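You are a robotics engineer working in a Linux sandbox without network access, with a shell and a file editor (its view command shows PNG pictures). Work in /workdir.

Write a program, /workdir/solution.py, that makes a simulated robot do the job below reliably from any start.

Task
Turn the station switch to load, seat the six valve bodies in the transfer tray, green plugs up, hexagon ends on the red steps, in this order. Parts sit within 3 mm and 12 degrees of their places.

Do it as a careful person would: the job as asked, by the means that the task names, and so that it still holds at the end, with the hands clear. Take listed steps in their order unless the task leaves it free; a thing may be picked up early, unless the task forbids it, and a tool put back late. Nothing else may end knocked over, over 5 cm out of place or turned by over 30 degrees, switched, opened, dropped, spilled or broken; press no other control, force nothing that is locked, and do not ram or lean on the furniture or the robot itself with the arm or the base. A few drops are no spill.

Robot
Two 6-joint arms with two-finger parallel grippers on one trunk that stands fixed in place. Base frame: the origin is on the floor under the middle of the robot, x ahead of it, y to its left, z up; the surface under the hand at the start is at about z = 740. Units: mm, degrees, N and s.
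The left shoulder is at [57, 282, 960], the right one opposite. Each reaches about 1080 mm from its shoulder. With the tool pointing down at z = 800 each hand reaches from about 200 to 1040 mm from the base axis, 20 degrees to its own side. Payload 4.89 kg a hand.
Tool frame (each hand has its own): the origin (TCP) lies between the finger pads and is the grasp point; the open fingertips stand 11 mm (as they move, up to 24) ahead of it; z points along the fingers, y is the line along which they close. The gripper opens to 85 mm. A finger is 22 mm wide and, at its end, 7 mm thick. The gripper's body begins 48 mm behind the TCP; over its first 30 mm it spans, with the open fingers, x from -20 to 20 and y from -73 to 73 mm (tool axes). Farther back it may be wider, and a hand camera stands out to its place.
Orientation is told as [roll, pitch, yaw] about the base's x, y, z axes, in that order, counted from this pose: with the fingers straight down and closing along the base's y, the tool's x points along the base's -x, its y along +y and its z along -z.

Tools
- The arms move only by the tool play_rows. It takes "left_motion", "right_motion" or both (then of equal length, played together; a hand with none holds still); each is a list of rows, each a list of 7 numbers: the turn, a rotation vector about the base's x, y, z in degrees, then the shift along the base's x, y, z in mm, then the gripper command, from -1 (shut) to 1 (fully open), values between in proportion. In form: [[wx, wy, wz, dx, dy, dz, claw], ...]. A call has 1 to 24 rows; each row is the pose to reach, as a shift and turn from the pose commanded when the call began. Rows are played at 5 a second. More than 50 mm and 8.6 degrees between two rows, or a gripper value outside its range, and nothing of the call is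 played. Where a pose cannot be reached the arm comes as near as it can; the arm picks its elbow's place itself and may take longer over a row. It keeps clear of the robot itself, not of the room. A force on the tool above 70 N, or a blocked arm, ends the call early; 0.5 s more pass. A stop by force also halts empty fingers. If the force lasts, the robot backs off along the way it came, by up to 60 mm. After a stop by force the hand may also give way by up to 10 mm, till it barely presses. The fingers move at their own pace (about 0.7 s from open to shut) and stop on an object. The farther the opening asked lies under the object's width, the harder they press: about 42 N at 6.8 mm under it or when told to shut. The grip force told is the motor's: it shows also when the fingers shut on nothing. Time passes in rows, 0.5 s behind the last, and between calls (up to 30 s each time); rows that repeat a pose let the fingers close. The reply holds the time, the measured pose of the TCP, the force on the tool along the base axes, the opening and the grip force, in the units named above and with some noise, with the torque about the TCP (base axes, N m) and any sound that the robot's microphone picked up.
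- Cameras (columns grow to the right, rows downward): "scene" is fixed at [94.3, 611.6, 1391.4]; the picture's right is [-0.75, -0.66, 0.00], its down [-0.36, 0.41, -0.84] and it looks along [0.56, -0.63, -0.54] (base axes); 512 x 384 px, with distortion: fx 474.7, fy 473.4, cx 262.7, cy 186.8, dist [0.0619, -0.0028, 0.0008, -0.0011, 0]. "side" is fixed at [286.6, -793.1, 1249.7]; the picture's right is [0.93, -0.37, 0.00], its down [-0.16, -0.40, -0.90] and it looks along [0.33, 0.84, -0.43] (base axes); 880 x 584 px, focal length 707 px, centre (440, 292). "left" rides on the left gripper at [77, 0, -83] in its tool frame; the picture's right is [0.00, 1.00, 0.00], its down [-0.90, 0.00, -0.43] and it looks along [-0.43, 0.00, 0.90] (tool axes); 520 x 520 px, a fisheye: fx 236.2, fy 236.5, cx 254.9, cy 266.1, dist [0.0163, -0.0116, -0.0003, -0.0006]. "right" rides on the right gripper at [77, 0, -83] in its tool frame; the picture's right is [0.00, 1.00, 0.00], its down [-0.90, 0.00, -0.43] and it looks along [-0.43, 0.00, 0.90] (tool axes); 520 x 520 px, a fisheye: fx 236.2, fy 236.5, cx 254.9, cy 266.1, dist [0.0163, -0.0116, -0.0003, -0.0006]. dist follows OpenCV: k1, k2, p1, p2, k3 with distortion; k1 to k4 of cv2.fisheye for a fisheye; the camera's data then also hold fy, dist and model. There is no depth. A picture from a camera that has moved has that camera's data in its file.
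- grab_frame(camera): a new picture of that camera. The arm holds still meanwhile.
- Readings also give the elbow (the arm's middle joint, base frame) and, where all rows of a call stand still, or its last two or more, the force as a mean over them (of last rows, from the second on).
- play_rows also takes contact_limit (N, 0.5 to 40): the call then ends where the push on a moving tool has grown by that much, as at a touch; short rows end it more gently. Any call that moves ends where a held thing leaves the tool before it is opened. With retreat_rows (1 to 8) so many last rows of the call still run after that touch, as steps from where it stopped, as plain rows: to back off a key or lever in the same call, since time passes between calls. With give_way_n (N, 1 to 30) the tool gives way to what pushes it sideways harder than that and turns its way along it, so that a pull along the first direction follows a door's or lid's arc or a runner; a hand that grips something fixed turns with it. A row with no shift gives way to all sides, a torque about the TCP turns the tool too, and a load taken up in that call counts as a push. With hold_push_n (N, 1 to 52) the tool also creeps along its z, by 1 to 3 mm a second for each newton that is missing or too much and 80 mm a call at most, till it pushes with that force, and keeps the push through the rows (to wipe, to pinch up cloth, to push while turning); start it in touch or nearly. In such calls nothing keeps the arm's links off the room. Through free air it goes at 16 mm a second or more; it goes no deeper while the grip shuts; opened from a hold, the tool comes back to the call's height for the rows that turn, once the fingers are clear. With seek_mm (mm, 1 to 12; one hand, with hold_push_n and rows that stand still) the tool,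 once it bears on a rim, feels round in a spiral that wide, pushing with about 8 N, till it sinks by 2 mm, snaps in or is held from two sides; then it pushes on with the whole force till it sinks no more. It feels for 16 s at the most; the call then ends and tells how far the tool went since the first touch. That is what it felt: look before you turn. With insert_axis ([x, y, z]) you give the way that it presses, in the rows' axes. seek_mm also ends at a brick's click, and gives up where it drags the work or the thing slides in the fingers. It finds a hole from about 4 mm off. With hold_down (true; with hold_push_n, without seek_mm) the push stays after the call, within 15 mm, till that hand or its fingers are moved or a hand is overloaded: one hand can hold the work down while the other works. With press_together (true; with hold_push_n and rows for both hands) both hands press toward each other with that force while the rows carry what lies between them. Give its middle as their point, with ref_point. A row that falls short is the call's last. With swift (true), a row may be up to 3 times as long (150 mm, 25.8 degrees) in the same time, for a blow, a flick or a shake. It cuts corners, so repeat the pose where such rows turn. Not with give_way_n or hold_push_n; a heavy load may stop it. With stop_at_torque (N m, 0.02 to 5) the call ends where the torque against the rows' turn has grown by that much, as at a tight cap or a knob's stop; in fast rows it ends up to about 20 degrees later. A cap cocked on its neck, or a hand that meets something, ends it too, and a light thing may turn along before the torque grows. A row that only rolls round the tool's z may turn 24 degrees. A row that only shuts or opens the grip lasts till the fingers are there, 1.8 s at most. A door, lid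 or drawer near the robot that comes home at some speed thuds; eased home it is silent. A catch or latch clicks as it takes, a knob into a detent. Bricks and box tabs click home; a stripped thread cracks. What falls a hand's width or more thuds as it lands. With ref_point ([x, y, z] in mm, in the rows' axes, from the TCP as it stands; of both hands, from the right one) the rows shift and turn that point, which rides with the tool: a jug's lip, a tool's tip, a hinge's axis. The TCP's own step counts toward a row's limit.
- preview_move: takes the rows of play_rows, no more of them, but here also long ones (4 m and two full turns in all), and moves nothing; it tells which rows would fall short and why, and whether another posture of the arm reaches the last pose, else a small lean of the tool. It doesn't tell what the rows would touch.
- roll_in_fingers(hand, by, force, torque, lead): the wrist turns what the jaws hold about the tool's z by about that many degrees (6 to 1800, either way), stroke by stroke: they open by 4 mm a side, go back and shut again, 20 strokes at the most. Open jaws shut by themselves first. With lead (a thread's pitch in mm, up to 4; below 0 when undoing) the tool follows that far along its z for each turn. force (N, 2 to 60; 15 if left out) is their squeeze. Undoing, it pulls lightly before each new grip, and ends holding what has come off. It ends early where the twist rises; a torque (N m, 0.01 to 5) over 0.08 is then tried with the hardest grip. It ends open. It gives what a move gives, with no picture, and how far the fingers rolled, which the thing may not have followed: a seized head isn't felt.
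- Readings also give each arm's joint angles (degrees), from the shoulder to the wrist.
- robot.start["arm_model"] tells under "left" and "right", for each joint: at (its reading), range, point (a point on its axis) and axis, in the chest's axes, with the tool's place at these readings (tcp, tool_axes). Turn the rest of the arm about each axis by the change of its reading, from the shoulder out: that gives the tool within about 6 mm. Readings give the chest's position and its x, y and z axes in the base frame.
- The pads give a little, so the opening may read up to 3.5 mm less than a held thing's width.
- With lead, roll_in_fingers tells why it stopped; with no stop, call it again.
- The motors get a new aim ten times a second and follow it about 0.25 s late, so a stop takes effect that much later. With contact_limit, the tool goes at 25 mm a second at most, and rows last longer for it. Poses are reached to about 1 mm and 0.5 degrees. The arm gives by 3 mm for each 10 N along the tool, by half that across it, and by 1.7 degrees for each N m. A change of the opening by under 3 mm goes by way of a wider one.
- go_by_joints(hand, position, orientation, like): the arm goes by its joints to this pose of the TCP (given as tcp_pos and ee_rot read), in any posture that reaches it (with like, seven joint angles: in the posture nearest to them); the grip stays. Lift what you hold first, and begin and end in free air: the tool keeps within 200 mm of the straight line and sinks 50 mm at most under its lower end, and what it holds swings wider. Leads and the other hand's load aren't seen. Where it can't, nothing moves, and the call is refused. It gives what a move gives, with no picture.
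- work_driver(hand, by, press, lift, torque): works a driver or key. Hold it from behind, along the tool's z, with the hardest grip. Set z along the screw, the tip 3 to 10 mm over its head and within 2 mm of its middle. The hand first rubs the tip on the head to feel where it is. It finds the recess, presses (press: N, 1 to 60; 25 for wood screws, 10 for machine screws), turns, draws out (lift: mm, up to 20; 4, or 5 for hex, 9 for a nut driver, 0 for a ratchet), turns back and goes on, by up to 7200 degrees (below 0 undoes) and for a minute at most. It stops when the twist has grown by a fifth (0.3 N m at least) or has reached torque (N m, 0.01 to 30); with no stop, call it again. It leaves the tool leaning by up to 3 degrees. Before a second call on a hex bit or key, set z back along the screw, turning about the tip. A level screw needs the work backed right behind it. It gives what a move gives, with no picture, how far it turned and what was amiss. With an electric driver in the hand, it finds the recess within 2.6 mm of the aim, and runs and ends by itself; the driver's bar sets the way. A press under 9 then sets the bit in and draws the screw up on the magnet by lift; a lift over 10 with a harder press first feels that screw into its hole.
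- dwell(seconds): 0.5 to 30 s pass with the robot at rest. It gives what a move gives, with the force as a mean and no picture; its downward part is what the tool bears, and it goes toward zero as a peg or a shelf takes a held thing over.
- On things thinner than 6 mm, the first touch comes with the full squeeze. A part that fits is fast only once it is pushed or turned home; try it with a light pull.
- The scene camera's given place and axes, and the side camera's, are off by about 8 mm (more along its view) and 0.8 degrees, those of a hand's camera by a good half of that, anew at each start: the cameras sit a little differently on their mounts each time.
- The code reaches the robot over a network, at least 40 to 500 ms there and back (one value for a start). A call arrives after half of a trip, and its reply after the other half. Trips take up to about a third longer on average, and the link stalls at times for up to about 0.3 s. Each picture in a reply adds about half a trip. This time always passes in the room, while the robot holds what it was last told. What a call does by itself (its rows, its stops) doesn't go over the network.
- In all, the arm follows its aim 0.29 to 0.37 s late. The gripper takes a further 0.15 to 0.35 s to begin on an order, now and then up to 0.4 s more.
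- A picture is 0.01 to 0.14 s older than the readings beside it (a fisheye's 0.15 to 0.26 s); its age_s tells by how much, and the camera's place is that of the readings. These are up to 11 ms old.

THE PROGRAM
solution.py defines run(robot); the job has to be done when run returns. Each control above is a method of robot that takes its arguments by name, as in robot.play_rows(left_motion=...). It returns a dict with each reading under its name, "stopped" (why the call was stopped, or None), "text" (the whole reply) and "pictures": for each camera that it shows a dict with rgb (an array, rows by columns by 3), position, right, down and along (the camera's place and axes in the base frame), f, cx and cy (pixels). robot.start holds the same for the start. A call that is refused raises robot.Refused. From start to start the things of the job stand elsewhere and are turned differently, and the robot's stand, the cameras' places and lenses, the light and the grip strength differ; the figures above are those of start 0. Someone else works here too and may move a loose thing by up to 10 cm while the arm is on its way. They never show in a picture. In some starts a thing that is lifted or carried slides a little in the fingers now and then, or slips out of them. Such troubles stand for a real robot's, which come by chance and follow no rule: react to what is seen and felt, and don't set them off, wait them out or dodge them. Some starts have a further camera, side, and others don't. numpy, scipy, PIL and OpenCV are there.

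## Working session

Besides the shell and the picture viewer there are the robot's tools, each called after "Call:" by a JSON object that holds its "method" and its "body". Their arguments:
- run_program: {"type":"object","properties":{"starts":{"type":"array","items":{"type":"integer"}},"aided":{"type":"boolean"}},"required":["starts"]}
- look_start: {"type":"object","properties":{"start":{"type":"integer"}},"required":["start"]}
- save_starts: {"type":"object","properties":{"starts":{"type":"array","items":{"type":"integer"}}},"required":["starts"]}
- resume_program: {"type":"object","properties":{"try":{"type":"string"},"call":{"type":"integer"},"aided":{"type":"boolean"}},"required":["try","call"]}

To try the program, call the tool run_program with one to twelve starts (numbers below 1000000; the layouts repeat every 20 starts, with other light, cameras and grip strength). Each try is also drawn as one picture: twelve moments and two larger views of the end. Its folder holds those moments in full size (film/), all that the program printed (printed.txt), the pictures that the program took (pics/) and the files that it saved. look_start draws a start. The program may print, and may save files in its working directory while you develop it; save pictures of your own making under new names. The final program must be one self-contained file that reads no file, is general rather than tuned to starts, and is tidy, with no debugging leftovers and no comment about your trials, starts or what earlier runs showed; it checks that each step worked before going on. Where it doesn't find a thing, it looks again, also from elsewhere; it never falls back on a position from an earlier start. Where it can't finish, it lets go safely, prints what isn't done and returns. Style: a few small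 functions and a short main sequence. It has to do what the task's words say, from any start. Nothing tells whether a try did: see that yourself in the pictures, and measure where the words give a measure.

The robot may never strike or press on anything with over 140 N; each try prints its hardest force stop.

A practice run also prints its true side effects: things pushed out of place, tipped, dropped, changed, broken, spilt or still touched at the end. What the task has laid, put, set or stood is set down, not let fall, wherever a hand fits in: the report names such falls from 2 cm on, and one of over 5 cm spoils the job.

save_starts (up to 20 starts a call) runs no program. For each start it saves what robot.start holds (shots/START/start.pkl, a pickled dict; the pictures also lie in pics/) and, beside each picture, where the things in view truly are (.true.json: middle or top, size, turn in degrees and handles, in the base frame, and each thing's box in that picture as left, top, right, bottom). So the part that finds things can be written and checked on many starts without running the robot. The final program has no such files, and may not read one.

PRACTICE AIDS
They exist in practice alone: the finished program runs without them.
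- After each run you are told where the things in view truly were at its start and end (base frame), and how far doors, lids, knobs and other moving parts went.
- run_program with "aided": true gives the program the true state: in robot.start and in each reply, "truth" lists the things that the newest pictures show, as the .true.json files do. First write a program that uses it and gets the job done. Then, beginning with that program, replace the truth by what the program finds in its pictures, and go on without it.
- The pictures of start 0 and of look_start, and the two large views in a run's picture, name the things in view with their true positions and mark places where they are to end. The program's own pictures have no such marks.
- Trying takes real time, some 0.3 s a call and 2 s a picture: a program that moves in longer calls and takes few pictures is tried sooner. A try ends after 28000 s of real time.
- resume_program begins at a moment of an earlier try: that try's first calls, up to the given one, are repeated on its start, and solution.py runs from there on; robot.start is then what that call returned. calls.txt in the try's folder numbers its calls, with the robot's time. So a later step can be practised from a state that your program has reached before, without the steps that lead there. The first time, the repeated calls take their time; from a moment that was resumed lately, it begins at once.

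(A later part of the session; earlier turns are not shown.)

```bash
cd /workdir && cat src/c_arms.py
```

```text
# ---------------------------------------------------------------- arms

Posture = namedtuple("Posture", "neutral wrist stretch")


class Hand:
    """One arm with its gripper and camera. The measured pose scatters about the aim, from which moves are counted."""

    def __init__(self, robot, name):
        self.robot, self.name, self.side = robot, name, 1 if name == "left" else -1
        self.shoulder = np.add(robot.start["chest position"], [60, 420 * self.side, 0])
        self.rest = shift(420, 560 * self.side, 1100) @ DOWN
        self.claw, self.load, self.held_width = 1.0, None, 0  # load: the held valve's pose in the tool's frame
        self.read(robot.start)
        self.aim = self.pose
        lens, camera = robot.start["pictures"][name], np.eye(4)
        camera[:3] = np.c_[lens["right"], lens["down"], lens["along"], lens["position"]]
        self.mount = inv(self.pose) @ camera

    def read(self, reply):
        self.pose = shift(*reply[self.name + "_tcp_pos"]) @ DOWN
        self.pose[:3, :3] = Rotation.from_euler("xyz", reply[self.name + "_ee_rot"], degrees=True).as_matrix() @ DOWN[:3, :3]
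        self.opening = reply[self.name + "_width"]
        if self.load is not None and self.opening < self.held_width - 8:
            self.load = None
            raise Trouble("the valve slipped out of the fingers")

    def play(self, steps, **options):
        """Play rows; tells why the arm stopped early, if it did."""
        rows = [[float(value) for value in (*step[3:], *step[:3], self.claw)] for step in steps]
        reply = self.robot.play_rows(**{self.name + "_motion": rows}, **options)
        self.aim = nudged(self.aim, steps[-1])
        try:
            self.read(reply)
        finally:
            error = step_between(self.aim, self.pose)
            self.aim = nudged(self.aim, error * (1 if reply["stopped"] or norm(error) > 6 else 0.2))
        return reply["stopped"]

    def follow(self, poses):
        for first in range(0, len(poses), 22):
            batch = poses[first:first + 22]
            if self.play([step_between(self.aim, pose) for pose in batch]) or not alike(self.pose, batch[-1], 12, 4):
                self.read(self.robot.dwell(seconds=1))
                raise Trouble("the arm was held up")

    def slide(self, goal, row=25, **options):
        """Shift straight to the goal's place without turning."""
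        step = np.r_[goal[:3, 3] - self.aim[:3, 3], 0, 0, 0]
        count = min(1 + int(norm(step) / row), 24)
        return self.play([step * n / count for n in range(1, count + 1)], **options)

    def feel(self, goal, row=8, limit=8):
        """Like slide, but slowly, and only until something is touched."""
        return self.slide(goal, row, contact_limit=limit)

    def settle(self, goal):
        self.follow(self.glide(self.aim, goal))

    def grip(self, opening):
        claw = float(np.clip((opening - 42.5) / 43, -1, 1))
        if claw != self.claw:
            self.claw = claw
            self.play([np.zeros(6)])

    def look(self):
        self.read(self.robot.dwell(seconds=0.5))
        return View(self, self.robot.grab_frame(camera=self.name)["pictures"][self.name])

    def posture(self, tool):
        """The tool's pose with the last joint at zero, the three wrist joints, and how far the arm is stretched."""
        axis = unit(tool[:3, 2])
        last = tool[:3, 3] - 242 * axis
        x, y, _ = last - self.shoulder
        pan = np.arctan2(y, x) + self.side * np.arcsin(134 / max(np.hypot(x, y), 150))
        across = np.array([-np.sin(pan), np.cos(pan), 0])
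        back = unit(np.cross(across, axis))
        middle = last + 100 * back
        first = middle + 134 * self.side * across
        neutral = np.eye(4)
        neutral[:3] = np.c_[back, np.cross(axis, back), axis, tool[:3, 3]]
        return Posture(neutral, np.array([last, middle, first]), norm(first - self.shoulder))

    def glide(self, start, goal):
        """Poses a row apart, along a straight line, that keep the last joint within its range."""
        rolls = [roll_of(self.posture(pose), pose) for pose in (start, goal)]

        def at(part):
            return self.posture(start + part * (goal - start)).neutral @ turn(z=np.interp(part, [0, 1], rolls))

        probes = [at(part) for part in np.linspace(0, 1, 9)]
        rows = 8 * max(max(norm(step[:3]) / 40, norm(step[3:]) / 7) for step in map(step_between, probes, probes[1:]))
        return [at(part) for part in np.linspace(0, 1, 2 + int(rows))[1:]]

    def room(self, tool, parts, obstacles, floor=TABLE):
        """The gap between the obstacles and the hand with these fingers and load; negative if out of reach."""
        posture = self.posture(tool)
        if not 250 < posture.stretch < 805 or abs(roll_of(posture, tool)) > 171 or tool[1, 3] * self.side < -380:
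            return -np.inf
        points = np.vstack([posture.wrist, placed(tool, np.vstack(HAND_BODY + parts))]).T
        gaps = np.min([points[2] - floor] + [(faces[:, :3] @ points + faces[:, 3:]).max(0) for faces in obstacles], 0)
        return min(gaps[:3].min() - 65, gaps[3:].min())

    def travel_room(self, tool, obstacles):
        load = [] if self.load is None else [placed(self.load, part) for part in VALVE_BULK]
        return self.room(tool, fingers(round(self.opening)) + load, obstacles, floor=TABLE + 65)


def roll_of(posture, tool):
    """The angle of the last joint."""
    along, across, _ = tool[:3, 0] @ posture.neutral[:3, :3]
    return np.degrees(np.arctan2(across, along))


# ---------------------------------------------------------------- the workplace

def faces_of(pose, parts):
    return [np.unique(ConvexHull(part).equations.round(4), axis=0) @ inv(pose) for part in parts]


class Bench:
    """The two hands, and where things were last seen."""

    def __init__(self, robot):
        self.hands = self.right, self.left = Hand(robot, "right"), Hand(robot, "left")
        self.tray = self.box = self.board = None
        self.loose, self.seated = [], []

    def obstacles(self, without=None):
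        things = [(self.tray, TRAY_BULK), (self.box, BOX_BULK + KNOB_BULK), (self.board, BOARD_BULK)]
        things += [(valve.pose, VALVE_BULK) for valve in self.loose + self.seated if valve.pose is not without]
        return [faces for pose, parts in things if pose is not None for faces in faces_of(pose, parts)]

    def over_tray(self, pose):
        return bool(np.all(abs((inv(self.tray) @ pose)[:2, 3]) < [140, 98]))

    def open_seats(self, without=None):
        """The empty seats; a row that has been begun is filled first."""
        rows = [[self.tray @ seat for seat in row] for row in (SEATS[:3], SEATS[3:])]
        others = [valve.pose for valve in self.loose + self.seated if valve.pose is not without]
        rows = [[seat for seat in row if all(apart(seat, other) > 60 for other in others)] for row in rows]
        return min(rows, key=lambda row: len(row) or 4) if len(rows[0]) != len(rows[1]) else rows[0] + rows[1]

    def free_spots(self, count):
        """Places on the table with room around them, those near the middle first."""
        spots = np.array([(x, y, TABLE) for x in range(420, 800, 40) for y in range(-440, 300, 40)])
        gaps = np.min([((spots + [0, 0, 10]) @ faces[:, :3].T + faces[:, 3]).max(1) for faces in self.obstacles()], 0)
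        costs = norm(spots[:, :2] - [560, -60], axis=1) + 8 * np.maximum(110 - gaps, 0)
        return [shift(*spots[n]) for n in np.argsort(costs)[:count] if gaps[n] > 50]

    def go(self, hand, goal):
        """Move the hand to the goal by the lowest way that is clear of everything."""
        obstacles = self.obstacles()
        margin = min(15, hand.travel_room(goal, obstacles) - 2, max(hand.travel_room(hand.pose, obstacles) - 2, -20))
        for via, height in itertools.product(([], [shift(560, 150 * hand.side, 1070) @ DOWN]), (0, 920, 990, 1070)):
            ends = [shift(z=max(height - pose[2, 3], 0)) @ pose for pose in (hand.pose, goal)]
            stops = [hand.pose, ends[0], *via, ends[1], goal]
            path = [pose for a, b in zip(stops, stops[1:]) if not np.allclose(a, b) for pose in hand.glide(a, b)]
            if all(hand.travel_room(pose, obstacles) > margin for pose in path):
                return hand.follow(path)
        raise Trouble("there is no clear way for the hand")

    def park(self, hand):
        if not alike(hand.pose, hand.rest, 20, 10):
            self.go(hand, hand.rest)

    def travel(self, hand, goal):
        self.park(self.left if hand is self.right else self.right)
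        self.go(hand, goal)

    def look_at(self, hand, place, bearing):
        """A picture of a place from above, turned by the bearing, and as steep and near as the arm can come."""
        hand.grip(85)
        obstacles = self.obstacles()
        x, y, _ = place[:3, 3] - hand.shoulder
        outward = shift(*place[:2, 3], TABLE) @ turn(z=np.degrees(np.arctan2(y, x)))
        for tilt, distance in sorted(itertools.product(range(0, 50, 8), (150, 190, 230, 300)), key=lambda c: 3 * c[0] + c[1]):
            tool = outward @ turn(y=-tilt) @ turn(z=bearing) @ DOWN @ shift(-50, 0, -distance)
            if hand.travel_room(tool, obstacles) > 15:
                self.travel(hand, tool)
                return hand.look()
        raise Trouble("a place cannot be looked at from close by")

    def overviews(self, hand):
        """Pictures of the table from one high place after another."""
        hand.grip(85)
        for x, y, tilt in ((620, 170, 10), (740, 350, 15), (720, 0, 20), (520, 380, 0), (520, 0, 0), (640, -200, 15)):
            self.travel(hand, shift(x, y * hand.side, 1070) @ turn(y=-tilt) @ DOWN)
            yield hand.look()
```

```bash
cd /workdir && cat src/d_job.py; cat dev/log.py; cat dev/rv.py
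```

```text
# ---------------------------------------------------------------- finding things

def find_tray(view, least=2.5):
    tray = locate(view, TRAY_MARKS, range(0, 180, 4), least)
    return None if tray is None else fit(TRAY, [view], tray, NEARLY, reach=2)


def find_box(view, shape):
    return locate(view, shape, range(-30, 31, 3), 1.3)


def find_station(bench, hand):
    """Find the tray, the switch box and the instruction board; returns the pictures."""
    views = []
    for view in bench.overviews(hand):
        views.append(view)
        sightings = [find_tray(view, 3.5), find_box(view, BOX_AT_RUN), locate(view, BOARD, range(-30, 31, 3), 5.5)]
        if sightings[1] is None:
            sightings[1] = find_box(view, BOX_AT_LOAD)
        known = [old if new is None else new for old, new in zip((bench.tray, bench.box, bench.board), sightings)]
        bench.tray, bench.box, bench.board = known
        if all(pose is not None for pose in known):
            return views
    raise Trouble("the tray, the switch box or the instruction board was not found")


def tray_view(bench, hand, along, bearing):
    """A close picture of the tray, which is searched for if it is gone from its place."""
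    for _ in range(3):
        view = bench.look_at(hand, bench.tray @ shift(x=along), bearing)
        tray = find_tray(view)
        if tray is None:
            tray = next((tray for tray in map(find_tray, bench.overviews(hand)) if tray is not None), bench.tray)
        elif apart(tray, bench.tray) < 30:
            bench.tray = min(tray, tray @ turn(z=180), key=lambda pose: norm(step_between(bench.tray, pose)))
            return view
        bench.tray = tray
    raise Trouble("the tray was not found")


def calibrate(bench, hand):
    """Find how the camera really sits on the hand: so that the tray stands in one place in four pictures."""
    given = hand.mount
    for _ in range(3):
        matchers = []
        for along, bearing in ((0, 100), (60, 0), (-60, 0), (0, -100)):
            view = tray_view(bench, hand, along, bearing)
            matchers.append(matcher(TRAY, [view], bench.tray, 2))

        def misses(step):
            hand.mount = given @ nudged(np.eye(4), step[6:])
            return [match(nudged(bench.tray, step[:6])) for match in matchers]

        step = solve(lambda step: np.concatenate(misses(step)), np.r_[ON_TABLE, ON_MOUNT], 15)
        if all(np.median(abs(miss)) < 0.5 for miss in misses(step)):
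            bench.tray = nudged(bench.tray, step[:6])
            return
        hand.mount = given
    raise Trouble("the pictures of the tray do not agree")


def take_stock(bench, view):
    """Bring the list of loose valves up to date with a picture."""
    known = []
    for valve in bench.loose:
        if not view.commands(valve.pose):
            known.append(valve)
        elif view.range_to(valve.pose) < 240:
            known += [seen for seen in [fit_valve([view], valve.pose)] if seen.score > 0.7]
        elif likeness(view, valve.pose) > 0.4:
            known.append(valve)
    blanked = view.covered(bench.board, BOARD_PRINT, 2) | view.covered(bench.box, [LOAD_LAMP], 6)
    for valve in known + bench.seated:
        blanked |= view.covered(valve.pose, VALVE["brass"], 2)
    if view.hand.load is not None:
        blanked |= view.covered(view.tool @ view.hand.load, VALVE["brass"], 25)
    for valve in find_valves(view, blanked):
        if valve.score > 0.3 and all(apart(valve.pose, other.pose) > 35 for other in known + bench.seated):
            known.append(valve)
    bench.loose = known


def check_tray(bench, hand):
    """See which valves sit properly in the tray."""
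    views = [tray_view(bench, hand, 0, bearing) for bearing in (-60, 60)]
    bench.seated = []
    for seat in (bench.tray @ seat for seat in SEATS):
        if all(view.shows("brass", placed(seat, 0.5 * BARREL)).mean() > 0.7 for view in views):
            valve = fit_valve(views, seat, ANYHOW)
            if valve.score > 0.7 and alike(valve.pose, seat, 3, 8):
                bench.seated.append(valve)
    bench.loose = [valve for valve in bench.loose if not bench.over_tray(valve.pose)]
    take_stock(bench, views[-1])


def survey(bench, hand):
    """Check the tray, then look over the table until all valves are accounted for."""
    check_tray(bench, hand)
    overviews = bench.overviews(bench.right)
    while len(bench.loose + bench.seated) != len(SEATS) and (view := next(overviews, None)):
        take_stock(bench, view)


# ---------------------------------------------------------------- planning

Grasp = namedtuple("Grasp", "effort width pose")  # pose: the tool's, in the valve's frame
Move = namedtuple("Move", "hand valve grasp target")

SPREAD = 14  # how much wider than the valve the fingers open
ABOVE = shift(z=85)


def side_grasp(pitch, flip, depth):
    pose = shift(x=5) @ turn(y=pitch) @ turn(z=flip) @ DOWN @ shift(z=depth - fingertip(42))
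    return Grasp(abs(pitch) / 12 - depth / 8, 42, pose)


def end_grasp(roll, flip):
    return Grasp(4 + abs(roll) / 20, 54, turn(x=roll) @ turn(z=90 + flip) @ DOWN @ shift(z=7 - fingertip(54)))


GRASPS = ([side_grasp(sign * pitch, flip, depth) for sign in (1, -1) for flip in (0, 180)
           for pitch, depth in ((0, 7.5), (14, 5), (28, 2.8), (20, 9), (33, 9), (45, 9), (90, 9)) if pitch or sign > 0]
          + [end_grasp(sign * roll, flip) for sign in (1, -1) for flip in (0, 180)
             for roll in (0, 18, 35, 50, 62, 90, 112) if roll or sign > 0])


def working_room(hand, valve, grasp, obstacles):
    """The gap around a hand that comes down to a valve at this pose and opens or shuts."""
    tool = valve @ grasp.pose
    if tool[2, 2] > -0.4 or abs(tool[2, 1]) > 0.4 or hand.room(ABOVE @ tool, [], []) < 0:
        return -np.inf
    return hand.room(tool, fingers(grasp.width) + fingers(grasp.width + SPREAD), obstacles)


def resting_places(bench, spots, attitudes):
    return [spot @ turn(z=yaw) @ attitude
            for spot in bench.free_spots(spots) for attitude in attitudes for yaw in range(0, 360, 30)]


def plan(bench):
    """The easiest next move: straight into a seat if possible, else by way of one or two stops on the table."""
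    places = {1: resting_places(bench, 8, [UPRIGHT]), 2: resting_places(bench, 2, AT_REST)}

    def first_move(valves, stops):
        picks = []
        for valve in valves:
            obstacles = bench.obstacles(without=valve)
            for hand, grasp in itertools.product(bench.hands, GRASPS):
                room = working_room(hand, valve, grasp, obstacles)
                if room > 3:
                    cost = grasp.effort + max(10 - room, 0) / 2 + (hand is bench.left)
                    picks.append((cost, hand, valve, grasp, obstacles))
        for _, hand, valve, grasp, obstacles in sorted(picks, key=lambda pick: pick[0]):
            for n, target in enumerate(places[stops] if stops else bench.open_seats(without=valve)):
                if working_room(hand, target, grasp, obstacles) > 3 and (not stops or leads_on(stops, n)):
                    return Move(hand, valve, grasp, target)
        return None

    @functools.cache
    def leads_on(stops, n):
        return first_move([places[stops][n]], stops - 1) is not None

    loose = [valve.pose for valve in bench.loose]
    for valves, stops in itertools.product(([pose for pose in loose if bench.over_tray(pose)], loose), range(3)):
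        if move := first_move(valves, stops):
            return move
    raise Trouble("no loose valve can be gripped" if loose else "no more valves were found")


# ---------------------------------------------------------------- the job

def turn_switch(bench, hand):
    """Turn the knob until the LOAD lamp is lit and the RUN lamp is dark."""
    for _ in range(4):
        hand.grip(85)
        bench.travel(hand, bench.box @ FACE @ shift(x=-50, z=-130))
        view = hand.look()
        at_run, at_load = find_box(view, BOX_AT_RUN), find_box(view, BOX_AT_LOAD)
        if at_load is not None and at_run is None:
            return
        if at_run is not None:
            bench.box = at_run
        knob = bench.box @ FACE @ shift(z=-35)
        hand.grip(55)
        hand.follow(hand.glide(hand.pose, knob @ turn(z=RUN_ANGLE) @ shift(z=-40)))
        hand.settle(knob @ turn(z=RUN_ANGLE) @ shift(z=-40))
        if not hand.feel(knob):
            hand.grip(4)
            if hand.opening > 6:
                turns = [step_between(hand.pose, hand.pose @ turn(z=angle)) for angle in np.linspace(5, LOAD_ANGLE - RUN_ANGLE, 16)]
                hand.play(turns)
            hand.grip(55)
        hand.slide(knob @ shift(z=-90))
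    raise Trouble("the switch could not be turned to LOAD")


def pick_up(bench, hand, expected, grasp):
    """Look again from just above, come down by feel, grip, check the width, and lift."""
    hand.grip(grasp.width + SPREAD)
    bench.travel(hand, ABOVE @ expected @ grasp.pose)
    take_stock(bench, hand.look())
    valve = next((valve for valve in bench.loose if alike(valve.pose, expected, 15, 20)), None)
    if valve is None or working_room(hand, valve.pose, grasp, bench.obstacles(without=valve.pose)) < 2:
        raise Trouble("things do not lie as they did")
    tool = valve.pose @ grasp.pose
    hand.settle(shift(z=70) @ tool)
    if hand.feel(shift(z=8) @ tool) or hand.feel(tool, 3):
        raise Trouble("something is in the way of the fingers")
    hand.grip(0)
    bench.loose = [other for other in bench.loose if other is not valve]
    if abs(hand.opening - grasp.width) > 3:
        hand.grip(grasp.width + SPREAD)
        raise Trouble("the fingers did not close on the valve as they should")
    hand.load, hand.held_width = inv(hand.pose) @ valve.pose, grasp.width
    hand.slide(ABOVE @ tool)


def grasp_seen(hand, view):
    """How the valve sits in the fingers now."""
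    expected = hand.pose @ hand.load
    valve = best_of(fit_valve([view], hand.pose @ shift(x, 0, z) @ hand.load, IN_GRIP, hand.pose) for x, z in ((0, 0),))
    hand.load = inv(hand.pose) @ valve.pose
    return Grasp(0, hand.held_width, inv(hand.load))


def set_down(bench, hand, target):
    """Carry the valve to a seat or a place on the table, lower it until it rests there, and let go."""
    in_tray = bench.over_tray(target)
    over = ABOVE @ target @ inv(hand.load)
    before = shift(*(-45 * unit(over[:3, 0] * [1, 1, 0]))) @ over
    bench.travel(hand, before if hand.travel_room(before, bench.obstacles()) > 10 else over)
    view = hand.look()
    grasp = grasp_seen(hand, view)
    if in_tray:
        tray = find_tray(view, 1.5)
        if tray is None:
            raise Trouble("the tray is gone from its place")
        bench.tray = tray
        target = next((tray @ seat for seat in SEATS if alike(tray @ seat, target, 15, 10)), None)
    if target is None or working_room(hand, target, grasp, bench.obstacles()) < 0:
        raise Trouble("the valve cannot be put where it was meant to go")
    hand.settle(ABOVE @ target @ grasp.pose)
    if hand.feel(shift(z=18) @ target @ grasp.pose):
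        raise Trouble("something is in the way of the valve")
    grasp = grasp_seen(hand, hand.look())
    hand.settle(shift(z=18) @ target @ grasp.pose)
    touched = hand.feel(shift(z=-6) @ target @ grasp.pose, 2)
    valve = hand.pose @ hand.load
    if not touched or valve[2, 3] - target[2, 3] > 2.5:
        raise Trouble("the valve did not come to rest where it should")
    hand.load = None
    hand.grip(grasp.width + SPREAD)
    (bench.seated if in_tray else bench.loose).append(Found(1, valve))
    hand.slide(ABOVE @ hand.pose)


def back_off(hand):
    """Rise clear of everything that stands on the table."""
    if (missing := 20 - hand.travel_room(hand.pose, [])) > 0:
        hand.slide(shift(z=min(missing, 90)) @ hand.pose)


def deliver(bench, hand, target):
    """Set the held valve down; where that fails, try any open seat, and after that a free place on the table."""
    for attempt in range(5):
        try:
            return set_down(bench, hand, target)
        except Trouble as trouble:
            if hand.load is None:
                raise
            print("Trying again:", trouble)
            back_off(hand)
        grasp, obstacles = Grasp(0, hand.held_width, inv(hand.load)), bench.obstacles()
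        targets = (bench.open_seats() if attempt < 2 else []) + resting_places(bench, 8, AT_REST)
        target = next((place for place in targets if working_room(hand, place, grasp, obstacles) > 1), target)
    raise Trouble("the valve could not be set down")


def load_tray(bench):
    hand = bench.right
    for _ in range(30):
        survey(bench, hand)
        if len(bench.seated) == len(SEATS):
            return
        hand, valve, grasp, target = plan(bench)
        try:
            pick_up(bench, hand, valve, grasp)
            deliver(bench, hand, target)
        except Trouble as trouble:
            if hand.load is not None:
                raise
            print("Looking again:", trouble)
            back_off(hand)
    raise Trouble("too many attempts failed")


def leave(bench):
    """Put down whatever is held, and move both hands out of the way."""
    for hand in bench.hands:
        with contextlib.suppress(Trouble, hand.robot.Refused):
            if hand.load is not None:
                hand.feel(shift(z=TABLE - hand.pose[2, 3]) @ hand.pose)
                hand.load = None
                hand.grip(hand.held_width + SPREAD)
            back_off(hand)
            bench.park(hand)


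def run(robot):
    bench = Bench(robot)
    try:
        views = find_station(bench, bench.left)
        calibrate(bench, bench.left)
        bench.board = fit(BOARD, views, bench.board)
        turn_switch(bench, bench.left)
        calibrate(bench, bench.right)
        load_tray(bench)
        print("Done: the switch is at LOAD and all six valves are seated.")
    except (Trouble, robot.Refused) as trouble:
        print(f"Not done: {trouble}; {len(bench.seated)} of {len(SEATS)} valves are seated.")
    leave(bench)


# ================= development logging
import pickle, time, traceback
np.set_printoptions(precision=1, suppress=True, linewidth=200)
LOG = dict(n=0, calls=0, t=0, truth=None, views=[], bench=None)
def _yaw(T): return np.degrees(np.arctan2(T[1, 0], T[0, 0]))
def _fmt(T): return f"({T[0,3]:.1f},{T[1,3]:.1f},{T[2,3]:.1f} y{_yaw(T):.1f} t{np.degrees(np.arccos(np.clip(abs(T[2,2]),0,1))) if T[2,2]<-.45 and 0 else np.degrees(np.arccos(np.clip(T[2,2],-1,1))):.1f})"
def _tv(T):
    if not LOG['truth']: return ''
    c = placed(T, np.array([0, 0, 8.5])); V = [t for t in LOG['truth'] if 'valve' in t['name']]
    if not V: return ''
    t = min(V, key=lambda t: norm(c - t['centre']))
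    return f" err{c - t['centre']} dy{(_yaw(T) - t['yaw'] + 180) % 360 - 180:.1f} tt{t['tilt']}"
def say(*a): print(f"[{LOG['t']:.0f}s c{LOG['calls']} p{LOG['n']}]", *a, flush=True)
class Spy:
    def __init__(s, r): s.r = r; s.start = r.start; s.Refused = r.Refused
    def __getattr__(s, k):
        def f(**kw):
            r = getattr(s.r, k)(**kw); LOG['calls'] += 1; LOG['t'] = r.get('time', LOG['t'])
            if k == 'grab_frame': LOG['truth'] = r.get('truth')
            heard = [l for l in r['text'].split('\n') if 'heard' in l]
            if r.get('stopped') or heard or 'contact_limit' in kw:
                h = 'left' if 'left_motion' in kw else 'right'
                say('   ', k, 'feel' if 'contact_limit' in kw else '', (r.get('stopped') or '')[:110], heard or '', r[h + '_tcp_pos'], 'F', r[h + '_ft_force'], 'w', r[h + '_width'], r[h + '_grip_force'])
            return r
        return f
_look = Hand.look
def look(self):
    v = _look(self); b = LOG['bench']
    LOG['views'].append(dict(hand=self.name, pose=self.pose, mount=self.mount, opening=self.opening, load=self.load, call=LOG['calls'], truth=LOG['truth'],
        lens={k: x for k, x in v.lens.items() if k != 'rgb'}, png=cv2.imencode('.png', v.lens['rgb'])[1], tray=b.tray, box=b.box, board=b.board,
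        loose=[tuple(x) for x in b.loose], seated=[tuple(x) for x in b.seated]))
    LOG['n'] += 1
    return v
Hand.look = look
_binit = Bench.__init__
def binit(self, r): _binit(self, r); LOG['bench'] = self
Bench.__init__ = binit
def wrapf(name, after):
    f = globals().get(name)
    if f is None: return
    def g(*a, **k):
        t0 = time.process_time(); old = [getattr(x, 'load', None) for x in a]
        try: r = f(*a, **k)
        except Trouble as e:
            say(name, 'TROUBLE', e); raise
        s = after(r, a, old)
        if s is not None: say(name, s, f'cpu {time.process_time() - t0:.1f}')
        return r
    globals()[name] = g
def _tray():
    b = LOG['bench']; t = [t for t in LOG['truth'] or [] if 'tray' in t['name']]
    return _fmt(b.tray) + (f" true {t[0]['centre'][:2]} {t[0]['yaw']}" if t else '')
_lst = lambda L: ' '.join(f'{v.score:.2f}{_fmt(v.pose)}{_tv(v.pose)}' for v in L)
wrapf('find_station', lambda r, a, o: f"tray {_tray()} box {_fmt(a[0].box)} board {_fmt(a[0].board)}")
wrapf('calibrate', lambda r, a, o: f"{a[1].name} mount {a[1].mount[:3,3]} tray {_tray()}")
wrapf('turn_switch', lambda r, a, o: f"box {_fmt(a[0].box)}")
wrapf('take_stock', lambda r, a, o: _lst(a[0].loose))
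wrapf('check_tray', lambda r, a, o: f"tray {_tray()} seated " + ' '.join(f"{v.score:.2f}{min((step_between(s, inv(a[0].tray) @ v.pose) for s in SEATS), key=norm)}" for v in a[0].seated))
wrapf('plan', lambda r, a, o: f"{r.hand.name} valve {_fmt(r.valve)} grasp w{r.grasp.width} tilt{np.degrees(np.arccos(np.clip(-r.grasp.pose[2,2],-1,1))):.0f} -> {_fmt(r.target)}")
wrapf('pick_up', lambda r, a, o: f"width {a[1].opening}")
wrapf('grasp_seen', lambda r, a, o: f"change {step_between(o[0], a[0].load)} like {likeness(a[1], a[0].pose @ a[0].load):.2f}{_tv(a[0].pose @ a[0].load)}")
wrapf('set_down', lambda r, a, o: f"tray {_tray()}")
wrapf('inspect', lambda r, a, o: _lst(a[0].loose))
_run = run
def run(robot):
    try: _run(Spy(robot))
    except Exception: traceback.print_exc(); raise
    finally:
        say('end cpu', round(time.process_time())); pickle.dump(LOG['views'], open('views.pkl', 'wb'))
exec(open('/workdir/dev/off.py').read())
def loadviews(run):
    return pickle.load(open(glob.glob(f'/workdir/runs/{run}*/views.pkl')[0],'rb'))
def toview(d):
    h=Stub(); h.pose=d['pose']; h.mount=d['mount']; h.opening=d['opening']; h.load=d['load']; h.name=d['hand']
    P=dict(d['lens']); P['rgb']=cv2.imdecode(d['png'],1)
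    return View(h,P)
def crop(view,im,pose,k,r):
    ray=unit(placed(inv(view.camera),pose[:3,3])); a=np.arccos(ray[2]); f=unit(ray[:2])*a*view.lens['f']+[view.lens['cx'],view.lens['cy']]
    u,v=(f*k).astype(int); im=cv2.copyMakeBorder(im,r,r,r,r,0); return im[v:v+2*r,u:u+2*r]
def sheet(ims,n,path='/workdir/m.png'):
    ims=ims+[np.zeros_like(ims[0])]*(-len(ims)%n)
    cv2.imwrite(path,np.vstack([np.hstack(ims[i:i+n]) for i in range(0,len(ims),n)])[...,::-1])
def maskedges(view,im,k):
    for c,col in (('brass',(0,255,255)),('green',(255,255,0))):
        r=view.edges[c]; a=np.arccos(r[:,2:]); p=unit(r[:,:2])*a*view.bend(a)*[view.lens['f'],view.lens['fy']]+[view.lens['cx'],view.lens['cy']]
        p=np.round((p+.5)*k-.5).astype(int).clip(0,im.shape[0]-1); im[p[:,1],p[:,0]]=col
    return im
```

View /workdir/start0/pics/000_side.png

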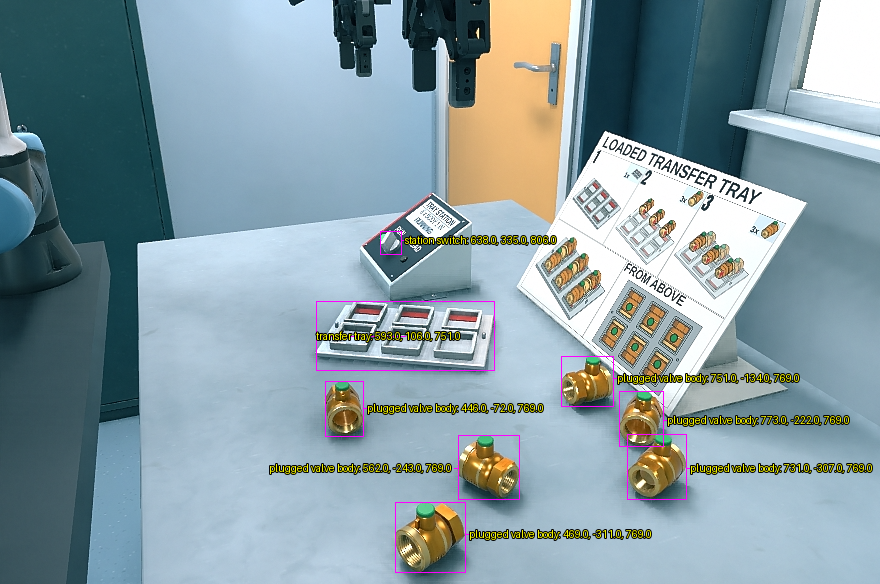

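```bash
cd /workdir && ls runs runs/006* && cat dev/off.py dev/t6.py dev/e8.py && sed -n 1,80p runs/006*/printed.txt
```

```text
runs:
002_start0
003_start0
004_start10
005_start0
006_start0
007_start0
008_start0
009_start0
010_start10

runs/006_start0:
calls.txt
film
film.png
pics
printed.txt
solution.py
views.pkl
import pickle,json,glob,time,sys,numpy as np,cv2
ns={}
import os
exec(compile(''.join(open(f).read() for f in sorted(glob.glob('/workdir/src/*.py'))),'sol','exec'),globals())
np.set_printoptions(precision=2,suppress=True,linewidth=170)
NOM=np.eye(4); NOM[:3,:3]=Rotation.from_matrix(np.array([[0,1,0],[-.9028,0,-.4301],[-.4301,0,.9028]]).T).as_matrix(); NOM[:3,3]=77,0,-83
class Stub: pass
def camT(P):
    T=np.eye(4); T[:3,:3]=Rotation.from_matrix(np.array([P['right'],P['down'],P['along']]).T).as_matrix(); T[:3,3]=P['position']; return T
def mkview(P,corr=np.zeros(6),opening=85):
    h=Stub(); h.pose=camT(P)@inv(NOM); h.mount=NOM@shift(*corr[:3])@turn(*corr[3:]); h.opening=opening
    return View(h,P)
def yaw(T): return np.degrees(np.arctan2(T[1,0],T[0,0]))
def wrap(a,p=360): return (a+p/2)%p-p/2
def things(s):
    th={}
    for f in glob.glob(f'/workdir/shots/{s}/pics/*.true.json'):
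        for t in json.load(open(f))['things']: th[(t['name'],tuple(t['centre']))]=t
    return list(th.values())
def draw(view,items,k=1):
    im=view.lens['rgb'].copy(); im[view.hidden]=im[view.hidden]//2+np.array([0,0,70],np.uint8)
    im=cv2.resize(im,None,fx=k,fy=k,interpolation=cv2.INTER_CUBIC)
    rays=view.rays_at((np.dstack(np.indices(im.shape[:2])[::-1])+.5)/k-.5).reshape(-1,3)
    for pose,parts,col in items:
        sel=np.nonzero(view.around(rays,pose[:3,3],max(norm(np.vstack(parts),axis=1))+5))[0]
        for p in parts:
            g=view.gap(rays[sel],pose,[p]); im.reshape(-1,3)[sel[abs(g)<.45/k]]=col
    return im
exec(open('dev/rv.py').read())
def res(v,pose):
    o=[]
    for c in VALVE:
        g=v.gap(v.edges[c][v.around(v.edges[c],pose[:3,3],45)],pose,VALVE[c]); g=g[abs(g)<2.5]
        o.append(f'{c} n{len(g)} med {np.median(g):.2f} iqr {np.subtract(*np.percentile(g,[75,25])):.2f}' if len(g) else '-')
    return ' '.join(o)
for run in('006','010'):
    D=loadviews(run); prev=None
    for n,d in enumerate(D):
        if n<8: continue
        v=None
        if d['load'] is not None and D[n-1]['load'] is None:
            v=toview(d); print(run,n,'inhand',res(v,v.tool@d['load']),'flip',round(d['load'][0,0]))
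        elif d['load'] is None and d['loose']:
            v=toview(d)
            for s,p in d['loose']:
                if v.commands(p) and v.range_to(p)<230 and likeness(v,p)>.3:
                    f=fit_valve([v],p); print(run,n,f'range {v.range_to(p):.0f}',res(v,f.pose),f'{f.score:.2f}')
    for n in (12,13,17,21,22) if run=='006' else (5,6,7,56):
        d=D[n]; v=toview(d)
        for s,p in D[n+1 if n+1<len(D) else n]['loose'][:3]:
            if v.commands(p):
                f=fit_valve([v],p); print(run,n,f'far range {v.range_to(p):.0f}',res(v,f.pose),f'{f.score:.2f}')

def _run(robot):
    bench=Bench(robot); h=bench.right
    find_station(bench,bench.left); calibrate(bench,h); survey(bench,h)
    Z=[np.zeros(6)]
    modes={'push3g':lambda t:h.play(Z*18,hold_push_n=3,give_way_n=1,insert_axis=[0,0,-1]),
           'push4g':lambda t:h.play(Z*15,hold_push_n=4.5,give_way_n=1,insert_axis=[0,0,-1]),
           'push4':lambda t:h.play(Z*15,hold_push_n=4.5,insert_axis=[0,0,-1]),}
    for name,f in modes.items():
        while True:
            try:
                m=plan(bench); g=m.grasp; pick_up(bench,h,m.valve,g); break
            except Trouble: back_off(h); survey(bench,h)
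        load0=h.load; seat=m.target
        bench.travel(h,ABOVE@seat@g.pose@shift(x=-45)); v=h.look(); bench.tray=find_tray(v); seat=min((bench.tray@s for s in SEATS),key=lambda s:apart(s,seat))
        grasp_seen(h,v); ref=h.load; h.load=load0; tray0=bench.tray
        h.settle(ABOVE@seat@g.pose); h.feel(shift(z=18)@seat@g.pose)
        for dx in (0,.7,-.7,1.4,-1.4,2.1,-2.1,2.8,-2.8):
            t=seat@shift(dx,0)@inv(h.load)
            h.slide(shift(z=14)@t); p=step_between(np.eye(4),inv(seat)@h.pose@h.load); t0=LOG['t']
            st=f(t)
            q=step_between(np.eye(4),inv(seat)@h.pose@h.load); t1=LOG['t']
            h.aim=h.pose; h.settle(shift(z=14)@t); v=h.look(); new=fit_valve([v],h.pose@ref,IN_GRIP,h.pose).pose
            ch=step_between(np.eye(4),inv(h.pose@ref)@new)
            bench.tray=fit(TRAY,[v],bench.tray,NEARLY,3); seat=min((bench.tray@s for s in SEATS),key=lambda s:apart(s,seat))
            print('RES',name,dx,'from',p[:3],'end',q,f'{t1-t0:.0f}s inhand',ch,'tray',step_between(tray0,bench.tray)[[0,1,5]],(st or '')[:150])
        deliver(bench,h,seat); check_tray(bench,h)
[7s c5 p1] find_station tray (597.2,105.8,740.0 y149.4 t0.0) true [593.0, 106.0] -30.0 box (648.9,332.6,740.0 y-0.1 t0.0) board (827.1,-3.3,740.0 y-1.4 t0.0) cpu 1.3
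[29s c17 p5] calibrate left mount [ 79.7  -0.3 -84.6] tray (592.9,105.7,740.0 y149.9 t0.0) true [593.0, 106.0] -30.0 cpu 4.7
[45s c25 p6]     play_rows feel   [624.4, 334.0, 824.4] F [-0.7, 0.6, 0.8] w 55.2 0.1
[52s c27 p6]     play_rows   ['heard: click, click'] [624.5, 336.3, 824.5] F [-1.5, 5.7, -1.0] w 8.6 25.0
[60s c33 p7] turn_switch box (643.0,334.3,740.0 y-0.1 t0.0) cpu 0.7
[87s c48 p11] calibrate right mount [ 79.8  -0.2 -81. ] tray (592.7,105.9,740.0 y149.8 t0.0) true [593.0, 106.0] -30.0 cpu 3.6
[98s c54 p13] take_stock  cpu 0.1
[98s c54 p13] check_tray tray (592.5,105.6,740.0 y149.7 t0.0) true [593.0, 106.0] -30.0 seated  cpu 1.4
[104s c57 p14] take_stock 0.71(469.2,-311.1,761.0 y-157.4 t0.0) err[ 0.2 -0.1  0.5] dy0.6 tt0 0.83(771.6,-222.8,761.0 y-136.4 t0.0) err[-1.4 -0.8  0.5] dy-0.4 tt0 0.71(729.1,-307.1,761.0 y23.9 t0.0) err[-1.9 -0.1  0.5] dy-1.1 tt0 0.68(446.5,-72.9,761.0 y-105.1 t0.0) err[ 0.5 -0.9  0.5] dy-6.1 tt0 0.69(561.3,-242.9,761.0 y117.2 t0.0) err[-0.7  0.1  0.5] dy0.2 tt0 0.73(749.8,-135.4,761.0 y4.3 t0.0) err[-1.2 -1.4  0.5] dy1.3 tt0 cpu 2.3
[104s c57 p14] plan right valve (469.2,-311.1,761.0 y-157.4 t0.0) grasp w42 tilt0 -> (676.4,99.0,771.0 y-120.3 t0.0) cpu 0.4
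[117s c62 p15] take_stock 0.76(469.7,-311.0,761.0 y-158.2 t0.0) err[ 0.7 -0.   0.5] dy-0.2 tt0 0.83(771.6,-222.8,761.0 y-136.4 t0.0) err[-1.4 -0.8  0.5] dy-0.4 tt0 0.71(729.1,-307.1,761.0 y23.9 t0.0) err[-1.9 -0.1  0.5] dy-1.1 tt0 0.68(446.5,-72.9,761.0 y-105.1 t0.0) err[ 0.5 -0.9  0.5] dy-6.1 tt0 0.81(561.7,-243.9,761.0 y116.3 t0.0) err[-0.3 -0.9  0.5] dy-0.7 tt0 0.73(749.8,-135.4,761.0 y4.3 t0.0) err[-1.2 -1.4  0.5] dy1.3 tt0 cpu 0.2
[124s c66 p15]     play_rows feel   [464.3, -312.7, 784.7] F [0.3, 0.3, -0.4] w 56.4 0.1
[125s c67 p15]     play_rows feel   [464.9, -313.5, 774.0] F [0.3, 0.2, 0.0] w 56.4 0.0
[129s c69 p15] pick_up width 43.1 cpu 0.4
[133s c72 p16] grasp_seen change [-1.5  1.   2.6 -0.1  0.8  0.1] like 0.73 err[ 0.1 -0.7 -2.8] dy0.3 tt1 cpu 0.1
[141s c76 p16]     play_rows feel   [673.7, 96.6, 803.8] F [1.0, -0.3, -2.7] w 43.1 41.7
[142s c78 p17] grasp_seen change [0.  0.  1.3 0.2 2.7 0. ] like 0.66 err[-0.  -1.8 -3.8] dy0.1 tt1 cpu 0.1
[149s c82 p17]     play_rows feel stopped in row 12 (right hand): the force on the tool changed by as much as was asked; the commanded pose now   [674.3, 97.4, 784.9] F [0.0, 0.4, -3.3] w 43.1 41.4
[152s c84 p17] set_down tray (593.1,105.4,740.0 y149.7 t0.0) true [593.0, 106.0] -30.0 cpu 1.3
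[165s c91 p19] take_stock 0.83(771.6,-222.8,761.0 y-136.4 t0.0) err[-1.4 -0.8  0.5] dy-0.4 tt0 0.71(729.1,-307.1,761.0 y23.9 t0.0) err[-1.9 -0.1  0.5] dy-1.1 tt0 0.68(446.5,-72.9,761.0 y-105.1 t0.0) err[ 0.5 -0.9  0.5] dy-6.1 tt0 0.81(561.7,-243.9,761.0 y116.3 t0.0) err[-0.3 -0.9  0.5] dy-0.7 tt0 0.73(749.8,-135.4,761.0 y4.3 t0.0) err[-1.2 -1.4  0.5] dy1.3 tt0 cpu 0.1
[165s c91 p19] check_tray tray (592.7,105.8,740.0 y149.8 t0.0) true [593.0, 106.0] -30.0 seated 0.88[ 1.2 -1.3 -2.4  0.4 -0.9  0.4] cpu 1.8
[165s c91 p19] plan right valve (771.6,-222.8,761.0 y-136.4 t0.0) grasp w42 tilt0 -> (611.1,137.4,771.0 y-120.2 t0.0) cpu 0.4
[178s c96 p20] take_stock 0.79(774.0,-221.8,761.0 y-136.0 t0.0) err[1.  0.2 0.5] dy0.0 tt0 0.71(729.1,-307.1,761.0 y23.9 t0.0) err[-1.9 -0.1  0.5] dy-1.1 tt0 0.68(446.5,-72.9,761.0 y-105.1 t0.0) err[ 0.5 -0.9  0.5] dy-6.1 tt0 0.81(561.7,-243.9,761.0 y116.3 t0.0) err[-0.3 -0.9  0.5] dy-0.7 tt0 0.77(752.1,-134.9,761.0 y1.9 t0.0) err[ 1.1 -0.9  0.5] dy-1.1 tt0 cpu 1.3
[184s c99 p20]     play_rows feel   [770.9, -222.7, 782.8] F [-0.5, 0.1, 0.2] w 56.4 0.1
[186s c100 p20]     play_rows feel   [770.3, -226.1, 775.0] F [-0.7, 0.1, -0.6] w 56.4 0.1
[190s c102 p20] pick_up TROUBLE the fingers did not close on the valve as they should
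Looking again: the fingers did not close on the valve as they should
[205s c110 p22] take_stock 0.71(729.1,-307.1,761.0 y23.9 t0.0) err[-1.9 -0.1  0.5] dy-1.1 tt0 0.68(446.5,-72.9,761.0 y-105.1 t0.0) err[ 0.5 -0.9  0.5] dy-6.1 tt0 0.81(561.7,-243.9,761.0 y116.3 t0.0) err[-0.3 -0.9  0.5] dy-0.7 tt0 0.77(752.1,-134.9,761.0 y1.9 t0.0) err[ 1.1 -0.9  0.5] dy-1.1 tt0 cpu 0.1
[205s c110 p22] check_tray tray (592.5,105.6,740.0 y149.7 t0.0) true [593.0, 106.0] -30.0 seated 0.87[ 1.3 -1.3 -2.   0.4 -0.9  0.4] cpu 2.1
[212s c113 p23] take_stock 0.71(729.1,-307.1,761.0 y23.9 t0.0) err[-1.9 -0.1  0.5] dy-1.1 tt0 0.68(446.5,-72.9,761.0 y-105.1 t0.0) err[ 0.5 -0.9  0.5] dy-6.1 tt0 0.81(561.7,-243.9,761.0 y116.3 t0.0) err[-0.3 -0.9  0.5] dy-0.7 tt0 0.77(752.1,-134.9,761.0 y1.9 t0.0) err[ 1.1 -0.9  0.5] dy-1.1 tt0 0.78(701.0,-217.8,761.0 y-123.6 t0.0) err[-1.  -0.8  0.5] dy2.4 tt0 cpu 0.2
[212s c113 p23] plan right valve (729.1,-307.1,761.0 y23.9 t0.0) grasp w42 tilt0 -> (611.0,137.2,771.0 y-120.3 t0.0) cpu 0.4
[217s c117 p24] take_stock 0.78(729.8,-306.8,761.0 y25.2 t0.0) err[-1.2  0.2  0.5] dy0.2 tt0 0.68(446.5,-72.9,761.0 y-105.1 t0.0) err[ 0.5 -0.9  0.5] dy-6.1 tt0 0.79(562.6,-243.2,761.0 y117.3 t0.0) err[ 0.6 -0.2  0.5] dy0.3 tt0 0.77(752.1,-134.9,761.0 y1.9 t0.0) err[ 1.1 -0.9  0.5] dy-1.1 tt0 0.80(702.0,-217.8,761.0 y-125.6 t0.0) err[ 0.  -0.8  0.5] dy0.4 tt0 cpu 0.2
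[224s c121 p24]     play_rows feel   [736.2, -305.5, 783.9] F [-0.9, -0.6, -0.4] w 56.3 0.1
[226s c122 p24]     play_rows feel   [734.9, -304.1, 775.8] F [0.5, 0.6, -0.1] w 56.3 0.0
[230s c124 p24] pick_up width 41.6 cpu 0.5
[236s c127 p25] grasp_seen change [-1.2  0.6  2.2 -0.5  0.4 -0.3] like 0.74 err[ 0.1 -1.2 -2. ] dy0.1 tt0 cpu 0.1
[243s c130 p25]     play_rows feel   [608.7, 132.8, 805.7] F [0.3, 0.3, -3.2] w 41.6 41.1
[244s c132 p26] grasp_seen change [ 0.7 -0.  -0.1  0.3  0.9  0.1] like 0.73 err[ 0.7  0.1 -1.8] dy0.0 tt0 cpu 0.2
[251s c136 p26]     play_rows feel stopped in row 12 (right hand): the force on the tool changed by as much as was asked; the commanded pose now   [609.8, 133.9, 786.5] F [-0.1, 0.2, -2.3] w 41.6 41.2
[254s c138 p26] set_down tray (592.8,105.7,740.0 y149.8 t0.0) true [593.0, 106.0] -30.0 cpu 1.4
[267s c145 p28] take_stock 0.68(446.5,-72.9,761.0 y-105.1 t0.0) err[ 0.5 -0.9  0.5] dy-6.1 tt0 0.79(562.6,-243.2,761.0 y117.3 t0.0) err[ 0.6 -0.2  0.5] dy0.3 tt0 0.77(752.1,-134.9,761.0 y1.9 t0.0) err[ 1.1 -0.9  0.5] dy-1.1 tt0 0.80(702.0,-217.8,761.0 y-125.6 t0.0) err[ 0.  -0.8  0.5] dy0.4 tt0 0.75(679.5,102.2,761.0 y-118.6 t0.0) err[ 3.5  1.2 -9.5] dy1.4 tt0 cpu 0.3
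[267s c145 p28] check_tray tray (592.7,105.6,740.0 y149.7 t0.0) true [593.0, 106.0] -30.0 seated 0.83[-0.5 -1.9 -2.1  0.3  0.1  0. ] cpu 2.5
[267s c145 p28] plan right valve (446.5,-72.9,761.0 y-105.1 t0.0) grasp w42 tilt0 -> (545.7,175.4,771.0 y-120.3 t0.0) cpu 1.0
[281s c150 p29] take_stock 0.79(446.3,-71.6,761.0 y-99.3 t0.0) err[0.3 0.4 0.5] dy-0.3 tt0 0.79(562.6,-243.2,761.0 y117.3 t0.0) err[ 0.6 -0.2  0.5] dy0.3 tt0 0.77(752.1,-134.9,761.0 y1.9 t0.0) err[ 1.1 -0.9  0.5] dy-1.1 tt0 0.80(702.0,-217.8,761.0 y-125.6 t0.0) err[ 0.  -0.8  0.5] dy0.4 tt0 0.75(679.5,102.2,761.0 y-118.6 t0.0) err[ 3.5  1.2 -9.5] dy1.4 tt0 cpu 0.1
[287s c154 p29]     play_rows feel   [445.6, -77.6, 784.0] F [0.1, -0.9, 0.4] w 56.4 0.1
[289s c155 p29]     play_rows feel   [445.2, -77.8, 776.4] F [-0.2, 0.0, 0.0] w 56.4 0.1
[293s c157 p29] pick_up width 42.0 cpu 0.4
[296s c160 p30] grasp_seen change [-0.8  1.   2.2 -0.2  0.2 -0. ] like 0.81 err[-0.  -1.1 -2.4] dy0.0 tt0 cpu 0.1
[302s c163 p30]     play_rows feel   [544.3, 171.4, 806.4] F [0.0, 0.0, -2.6] w 42.0 41.2
[304s c165 p31] grasp_seen change [ 0.7 -0.  -0.1 -0.   0.8 -0.4] like 0.73 err[ 0.5 -0.1 -1.7] dy0.4 tt0 cpu 0.2
[311s c169 p31]     play_rows feel stopped in row 13 (right hand): the force on the tool changed by as much as was asked; the commanded pose now   [542.6, 171.5, 786.7] F [0.1, -0.5, -1.8] w 42.0 41.6
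[314s c171 p31] set_down tray (592.8,105.6,740.0 y150.0 t0.0) true [593.0, 106.0] -30.0 cpu 1.1
[327s c178 p33] take_stock 0.79(562.6,-243.2,761.0 y117.3 t0.0) err[ 0.6 -0.2  0.5] dy0.3 tt0 0.77(752.1,-134.9,761.0 y1.9 t0.0) err[ 1.1 -0.9  0.5] dy-1.1 tt0 0.80(702.0,-217.8,761.0 y-125.6 t0.0) err[ 0.  -0.8  0.5] dy0.4 tt0 cpu 0.1
[327s c178 p33] check_tray tray (592.6,105.9,740.0 y149.7 t0.0) true [593.0, 106.0] -30.0 seated 0.87[ 1.2 -1.3 -2.3  0.3 -0.8  0.4] 0.83[-0.5 -1.5 -2.   0.3 -0.  -0.2] 0.74[ 0.5 -0.6 -2.6  0.1  1.8 -0.4] cpu 2.0
[327s c178 p33] plan right valve (562.6,-243.2,761.0 y117.3 t0.0) grasp w42 tilt0 -> (508.7,112.5,771.0 y59.7 t0.0) cpu 0.2
[334s c182 p34] take_stock 0.76(562.0,-243.6,761.0 y116.8 t0.0) err[-0.  -0.6  0.5] dy-0.2 tt0 0.77(752.1,-134.9,761.0 y1.9 t0.0) err[ 1.1 -0.9  0.5] dy-1.1 tt0 0.83(701.3,-217.5,761.0 y-125.7 t0.0) err[-0.7 -0.5  0.5] dy0.3 tt0 cpu 0.3
[340s c185 p34]     play_rows feel   [560.8, -239.8, 782.4] F [-0.2, 0.2, 0.2] w 56.6 0.0
[342s c186 p34]     play_rows feel   [560.0, -239.0, 774.8] F [-0.7, 0.1, 0.0] w 56.6 0.0
[345s c188 p34] pick_up width 43.2 cpu 0.6
[349s c191 p35] grasp_seen change [-0.7  0.1  1.4  0.7 -0.2  0.2] like 0.71 err[-0.   0.2 -1.5] dy-0.2 tt0 cpu 0.1
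[356s c194 p35]     play_rows feel   [508.6, 115.5, 805.9] F [-0.3, 0.2, -3.1] w 43.2 41.8
[358s c196 p36] grasp_seen change [ 0.7  0.1 -0.2 -0.1  0.5 -0.6] like 0.68 err[-0.3 -0.5 -0.9] dy0.3 tt0 cpu 0.1
[363s c200 p36]     play_rows feel stopped in row 8 (right hand): the force on the tool changed by as much as was asked; the commanded pose now l  [511.9, 116.4, 793.9] F [0.1, 0.0, -2.7] w 43.2 41.3
[363s c200 p36] set_down TROUBLE the valve did not come to rest where it should
Trying again: the valve did not come to rest where it should
[367s c204 p37] grasp_seen change [-0.7 -0.2 -0.4 -0.1 -5.5  0.2] like 0.75 err[-0.3  0.7 -1.7] dy0.2 tt5 cpu 0.1
[375s c208 p37]     play_rows feel   [510.1, 117.9, 803.9] F [0.9, 0.3, -2.1] w 43.2 41.5
[376s c210 p38] grasp_seen change [ 0.6  0.   0.1  0.4  0.5 -0.2] like 0.68 err[-1.1 -0.3 -1.3] dy-0.1 tt0 cpu 0.1
[381s c213 p38]     play_rows feel stopped in row 8 (right hand): the force on the tool changed by as much as was asked; the commanded pose now l  [512.3, 118.8, 793.9] F [-0.4, -1.1, -3.0] w 43.2 41.2
[381s c213 p38] set_down TROUBLE the valve did not come to rest where it should
Trying again: the valve did not come to rest where it should
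[385s c217 p39] grasp_seen change [ 0.   0.  -0.5 -0.1 -6.1 -0.2] like 0.79 err[-0.7  0.1 -1.4] dy-0.0 tt6 cpu 0.1
[392s c221 p39]     play_rows feel   [511.7, 118.8, 801.9] F [-0.4, 1.2, -2.7] w 42.0 38.0
[394s c223 p40] grasp_seen change [ 0.6 -0.1 -0.3  0.3  0.1 -0. ] like 0.70 err[-0.8  0.1 -1.5] dy-0.4 tt1 cpu 0.1
[399s c226 p40]     play_rows feel stopped in row 12 (right hand): the force on the tool changed by as much as was asked; the commanded pose now   [513.6, 118.4, 786.3] F [-0.7, -0.5, -1.4] w 42.0 37.9
[402s c228 p40] set_down tray (592.4,105.9,740.0 y149.8 t0.0) true [593.0, 106.0] -30.0 cpu 1.2
[415s c235 p42] take_stock 0.77(752.1,-134.9,761.0 y1.9 t0.0) err[ 1.1 -0.9  0.5] dy-1.1 tt0 0.83(701.3,-217.5,761.0 y-125.7 t0.0) err[-0.7 -0.5  0.5] dy0.3 tt0 cpu 0.1
[415s c235 p42] check_tray tray (592.8,105.9,740.0 y149.8 t0.0) true [593.0, 106.0] -30.0 seated 0.88[ 1.3 -1.2 -2.2  0.3 -0.9  0.3] 0.83[-0.5 -1.4 -1.8  0.2  0.  -0.2] 0.75[ 0.2 -0.2 -1.7  0.1  1.4 -0.6] 0.88[-1.3  0.8 -1.  -0.1  1.1  0.1] cpu 2.1
[415s c235 p42] plan right valve (752.1,-134.9,761.0 y1.9 t0.0) grasp w42 tilt0 -> (574.4,74.3,771.0 y59.8 t0.0) cpu 0.2
[423s c239 p43] take_stock 0.82(751.0,-134.1,761.0 y2.7 t0.0) err[-0.  -0.1  0.5] dy-0.3 tt0 0.76(702.7,-216.0,761.0 y-125.5 t0.0) err[0.7 1.  0.5] dy0.5 tt0 cpu 0.3
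```

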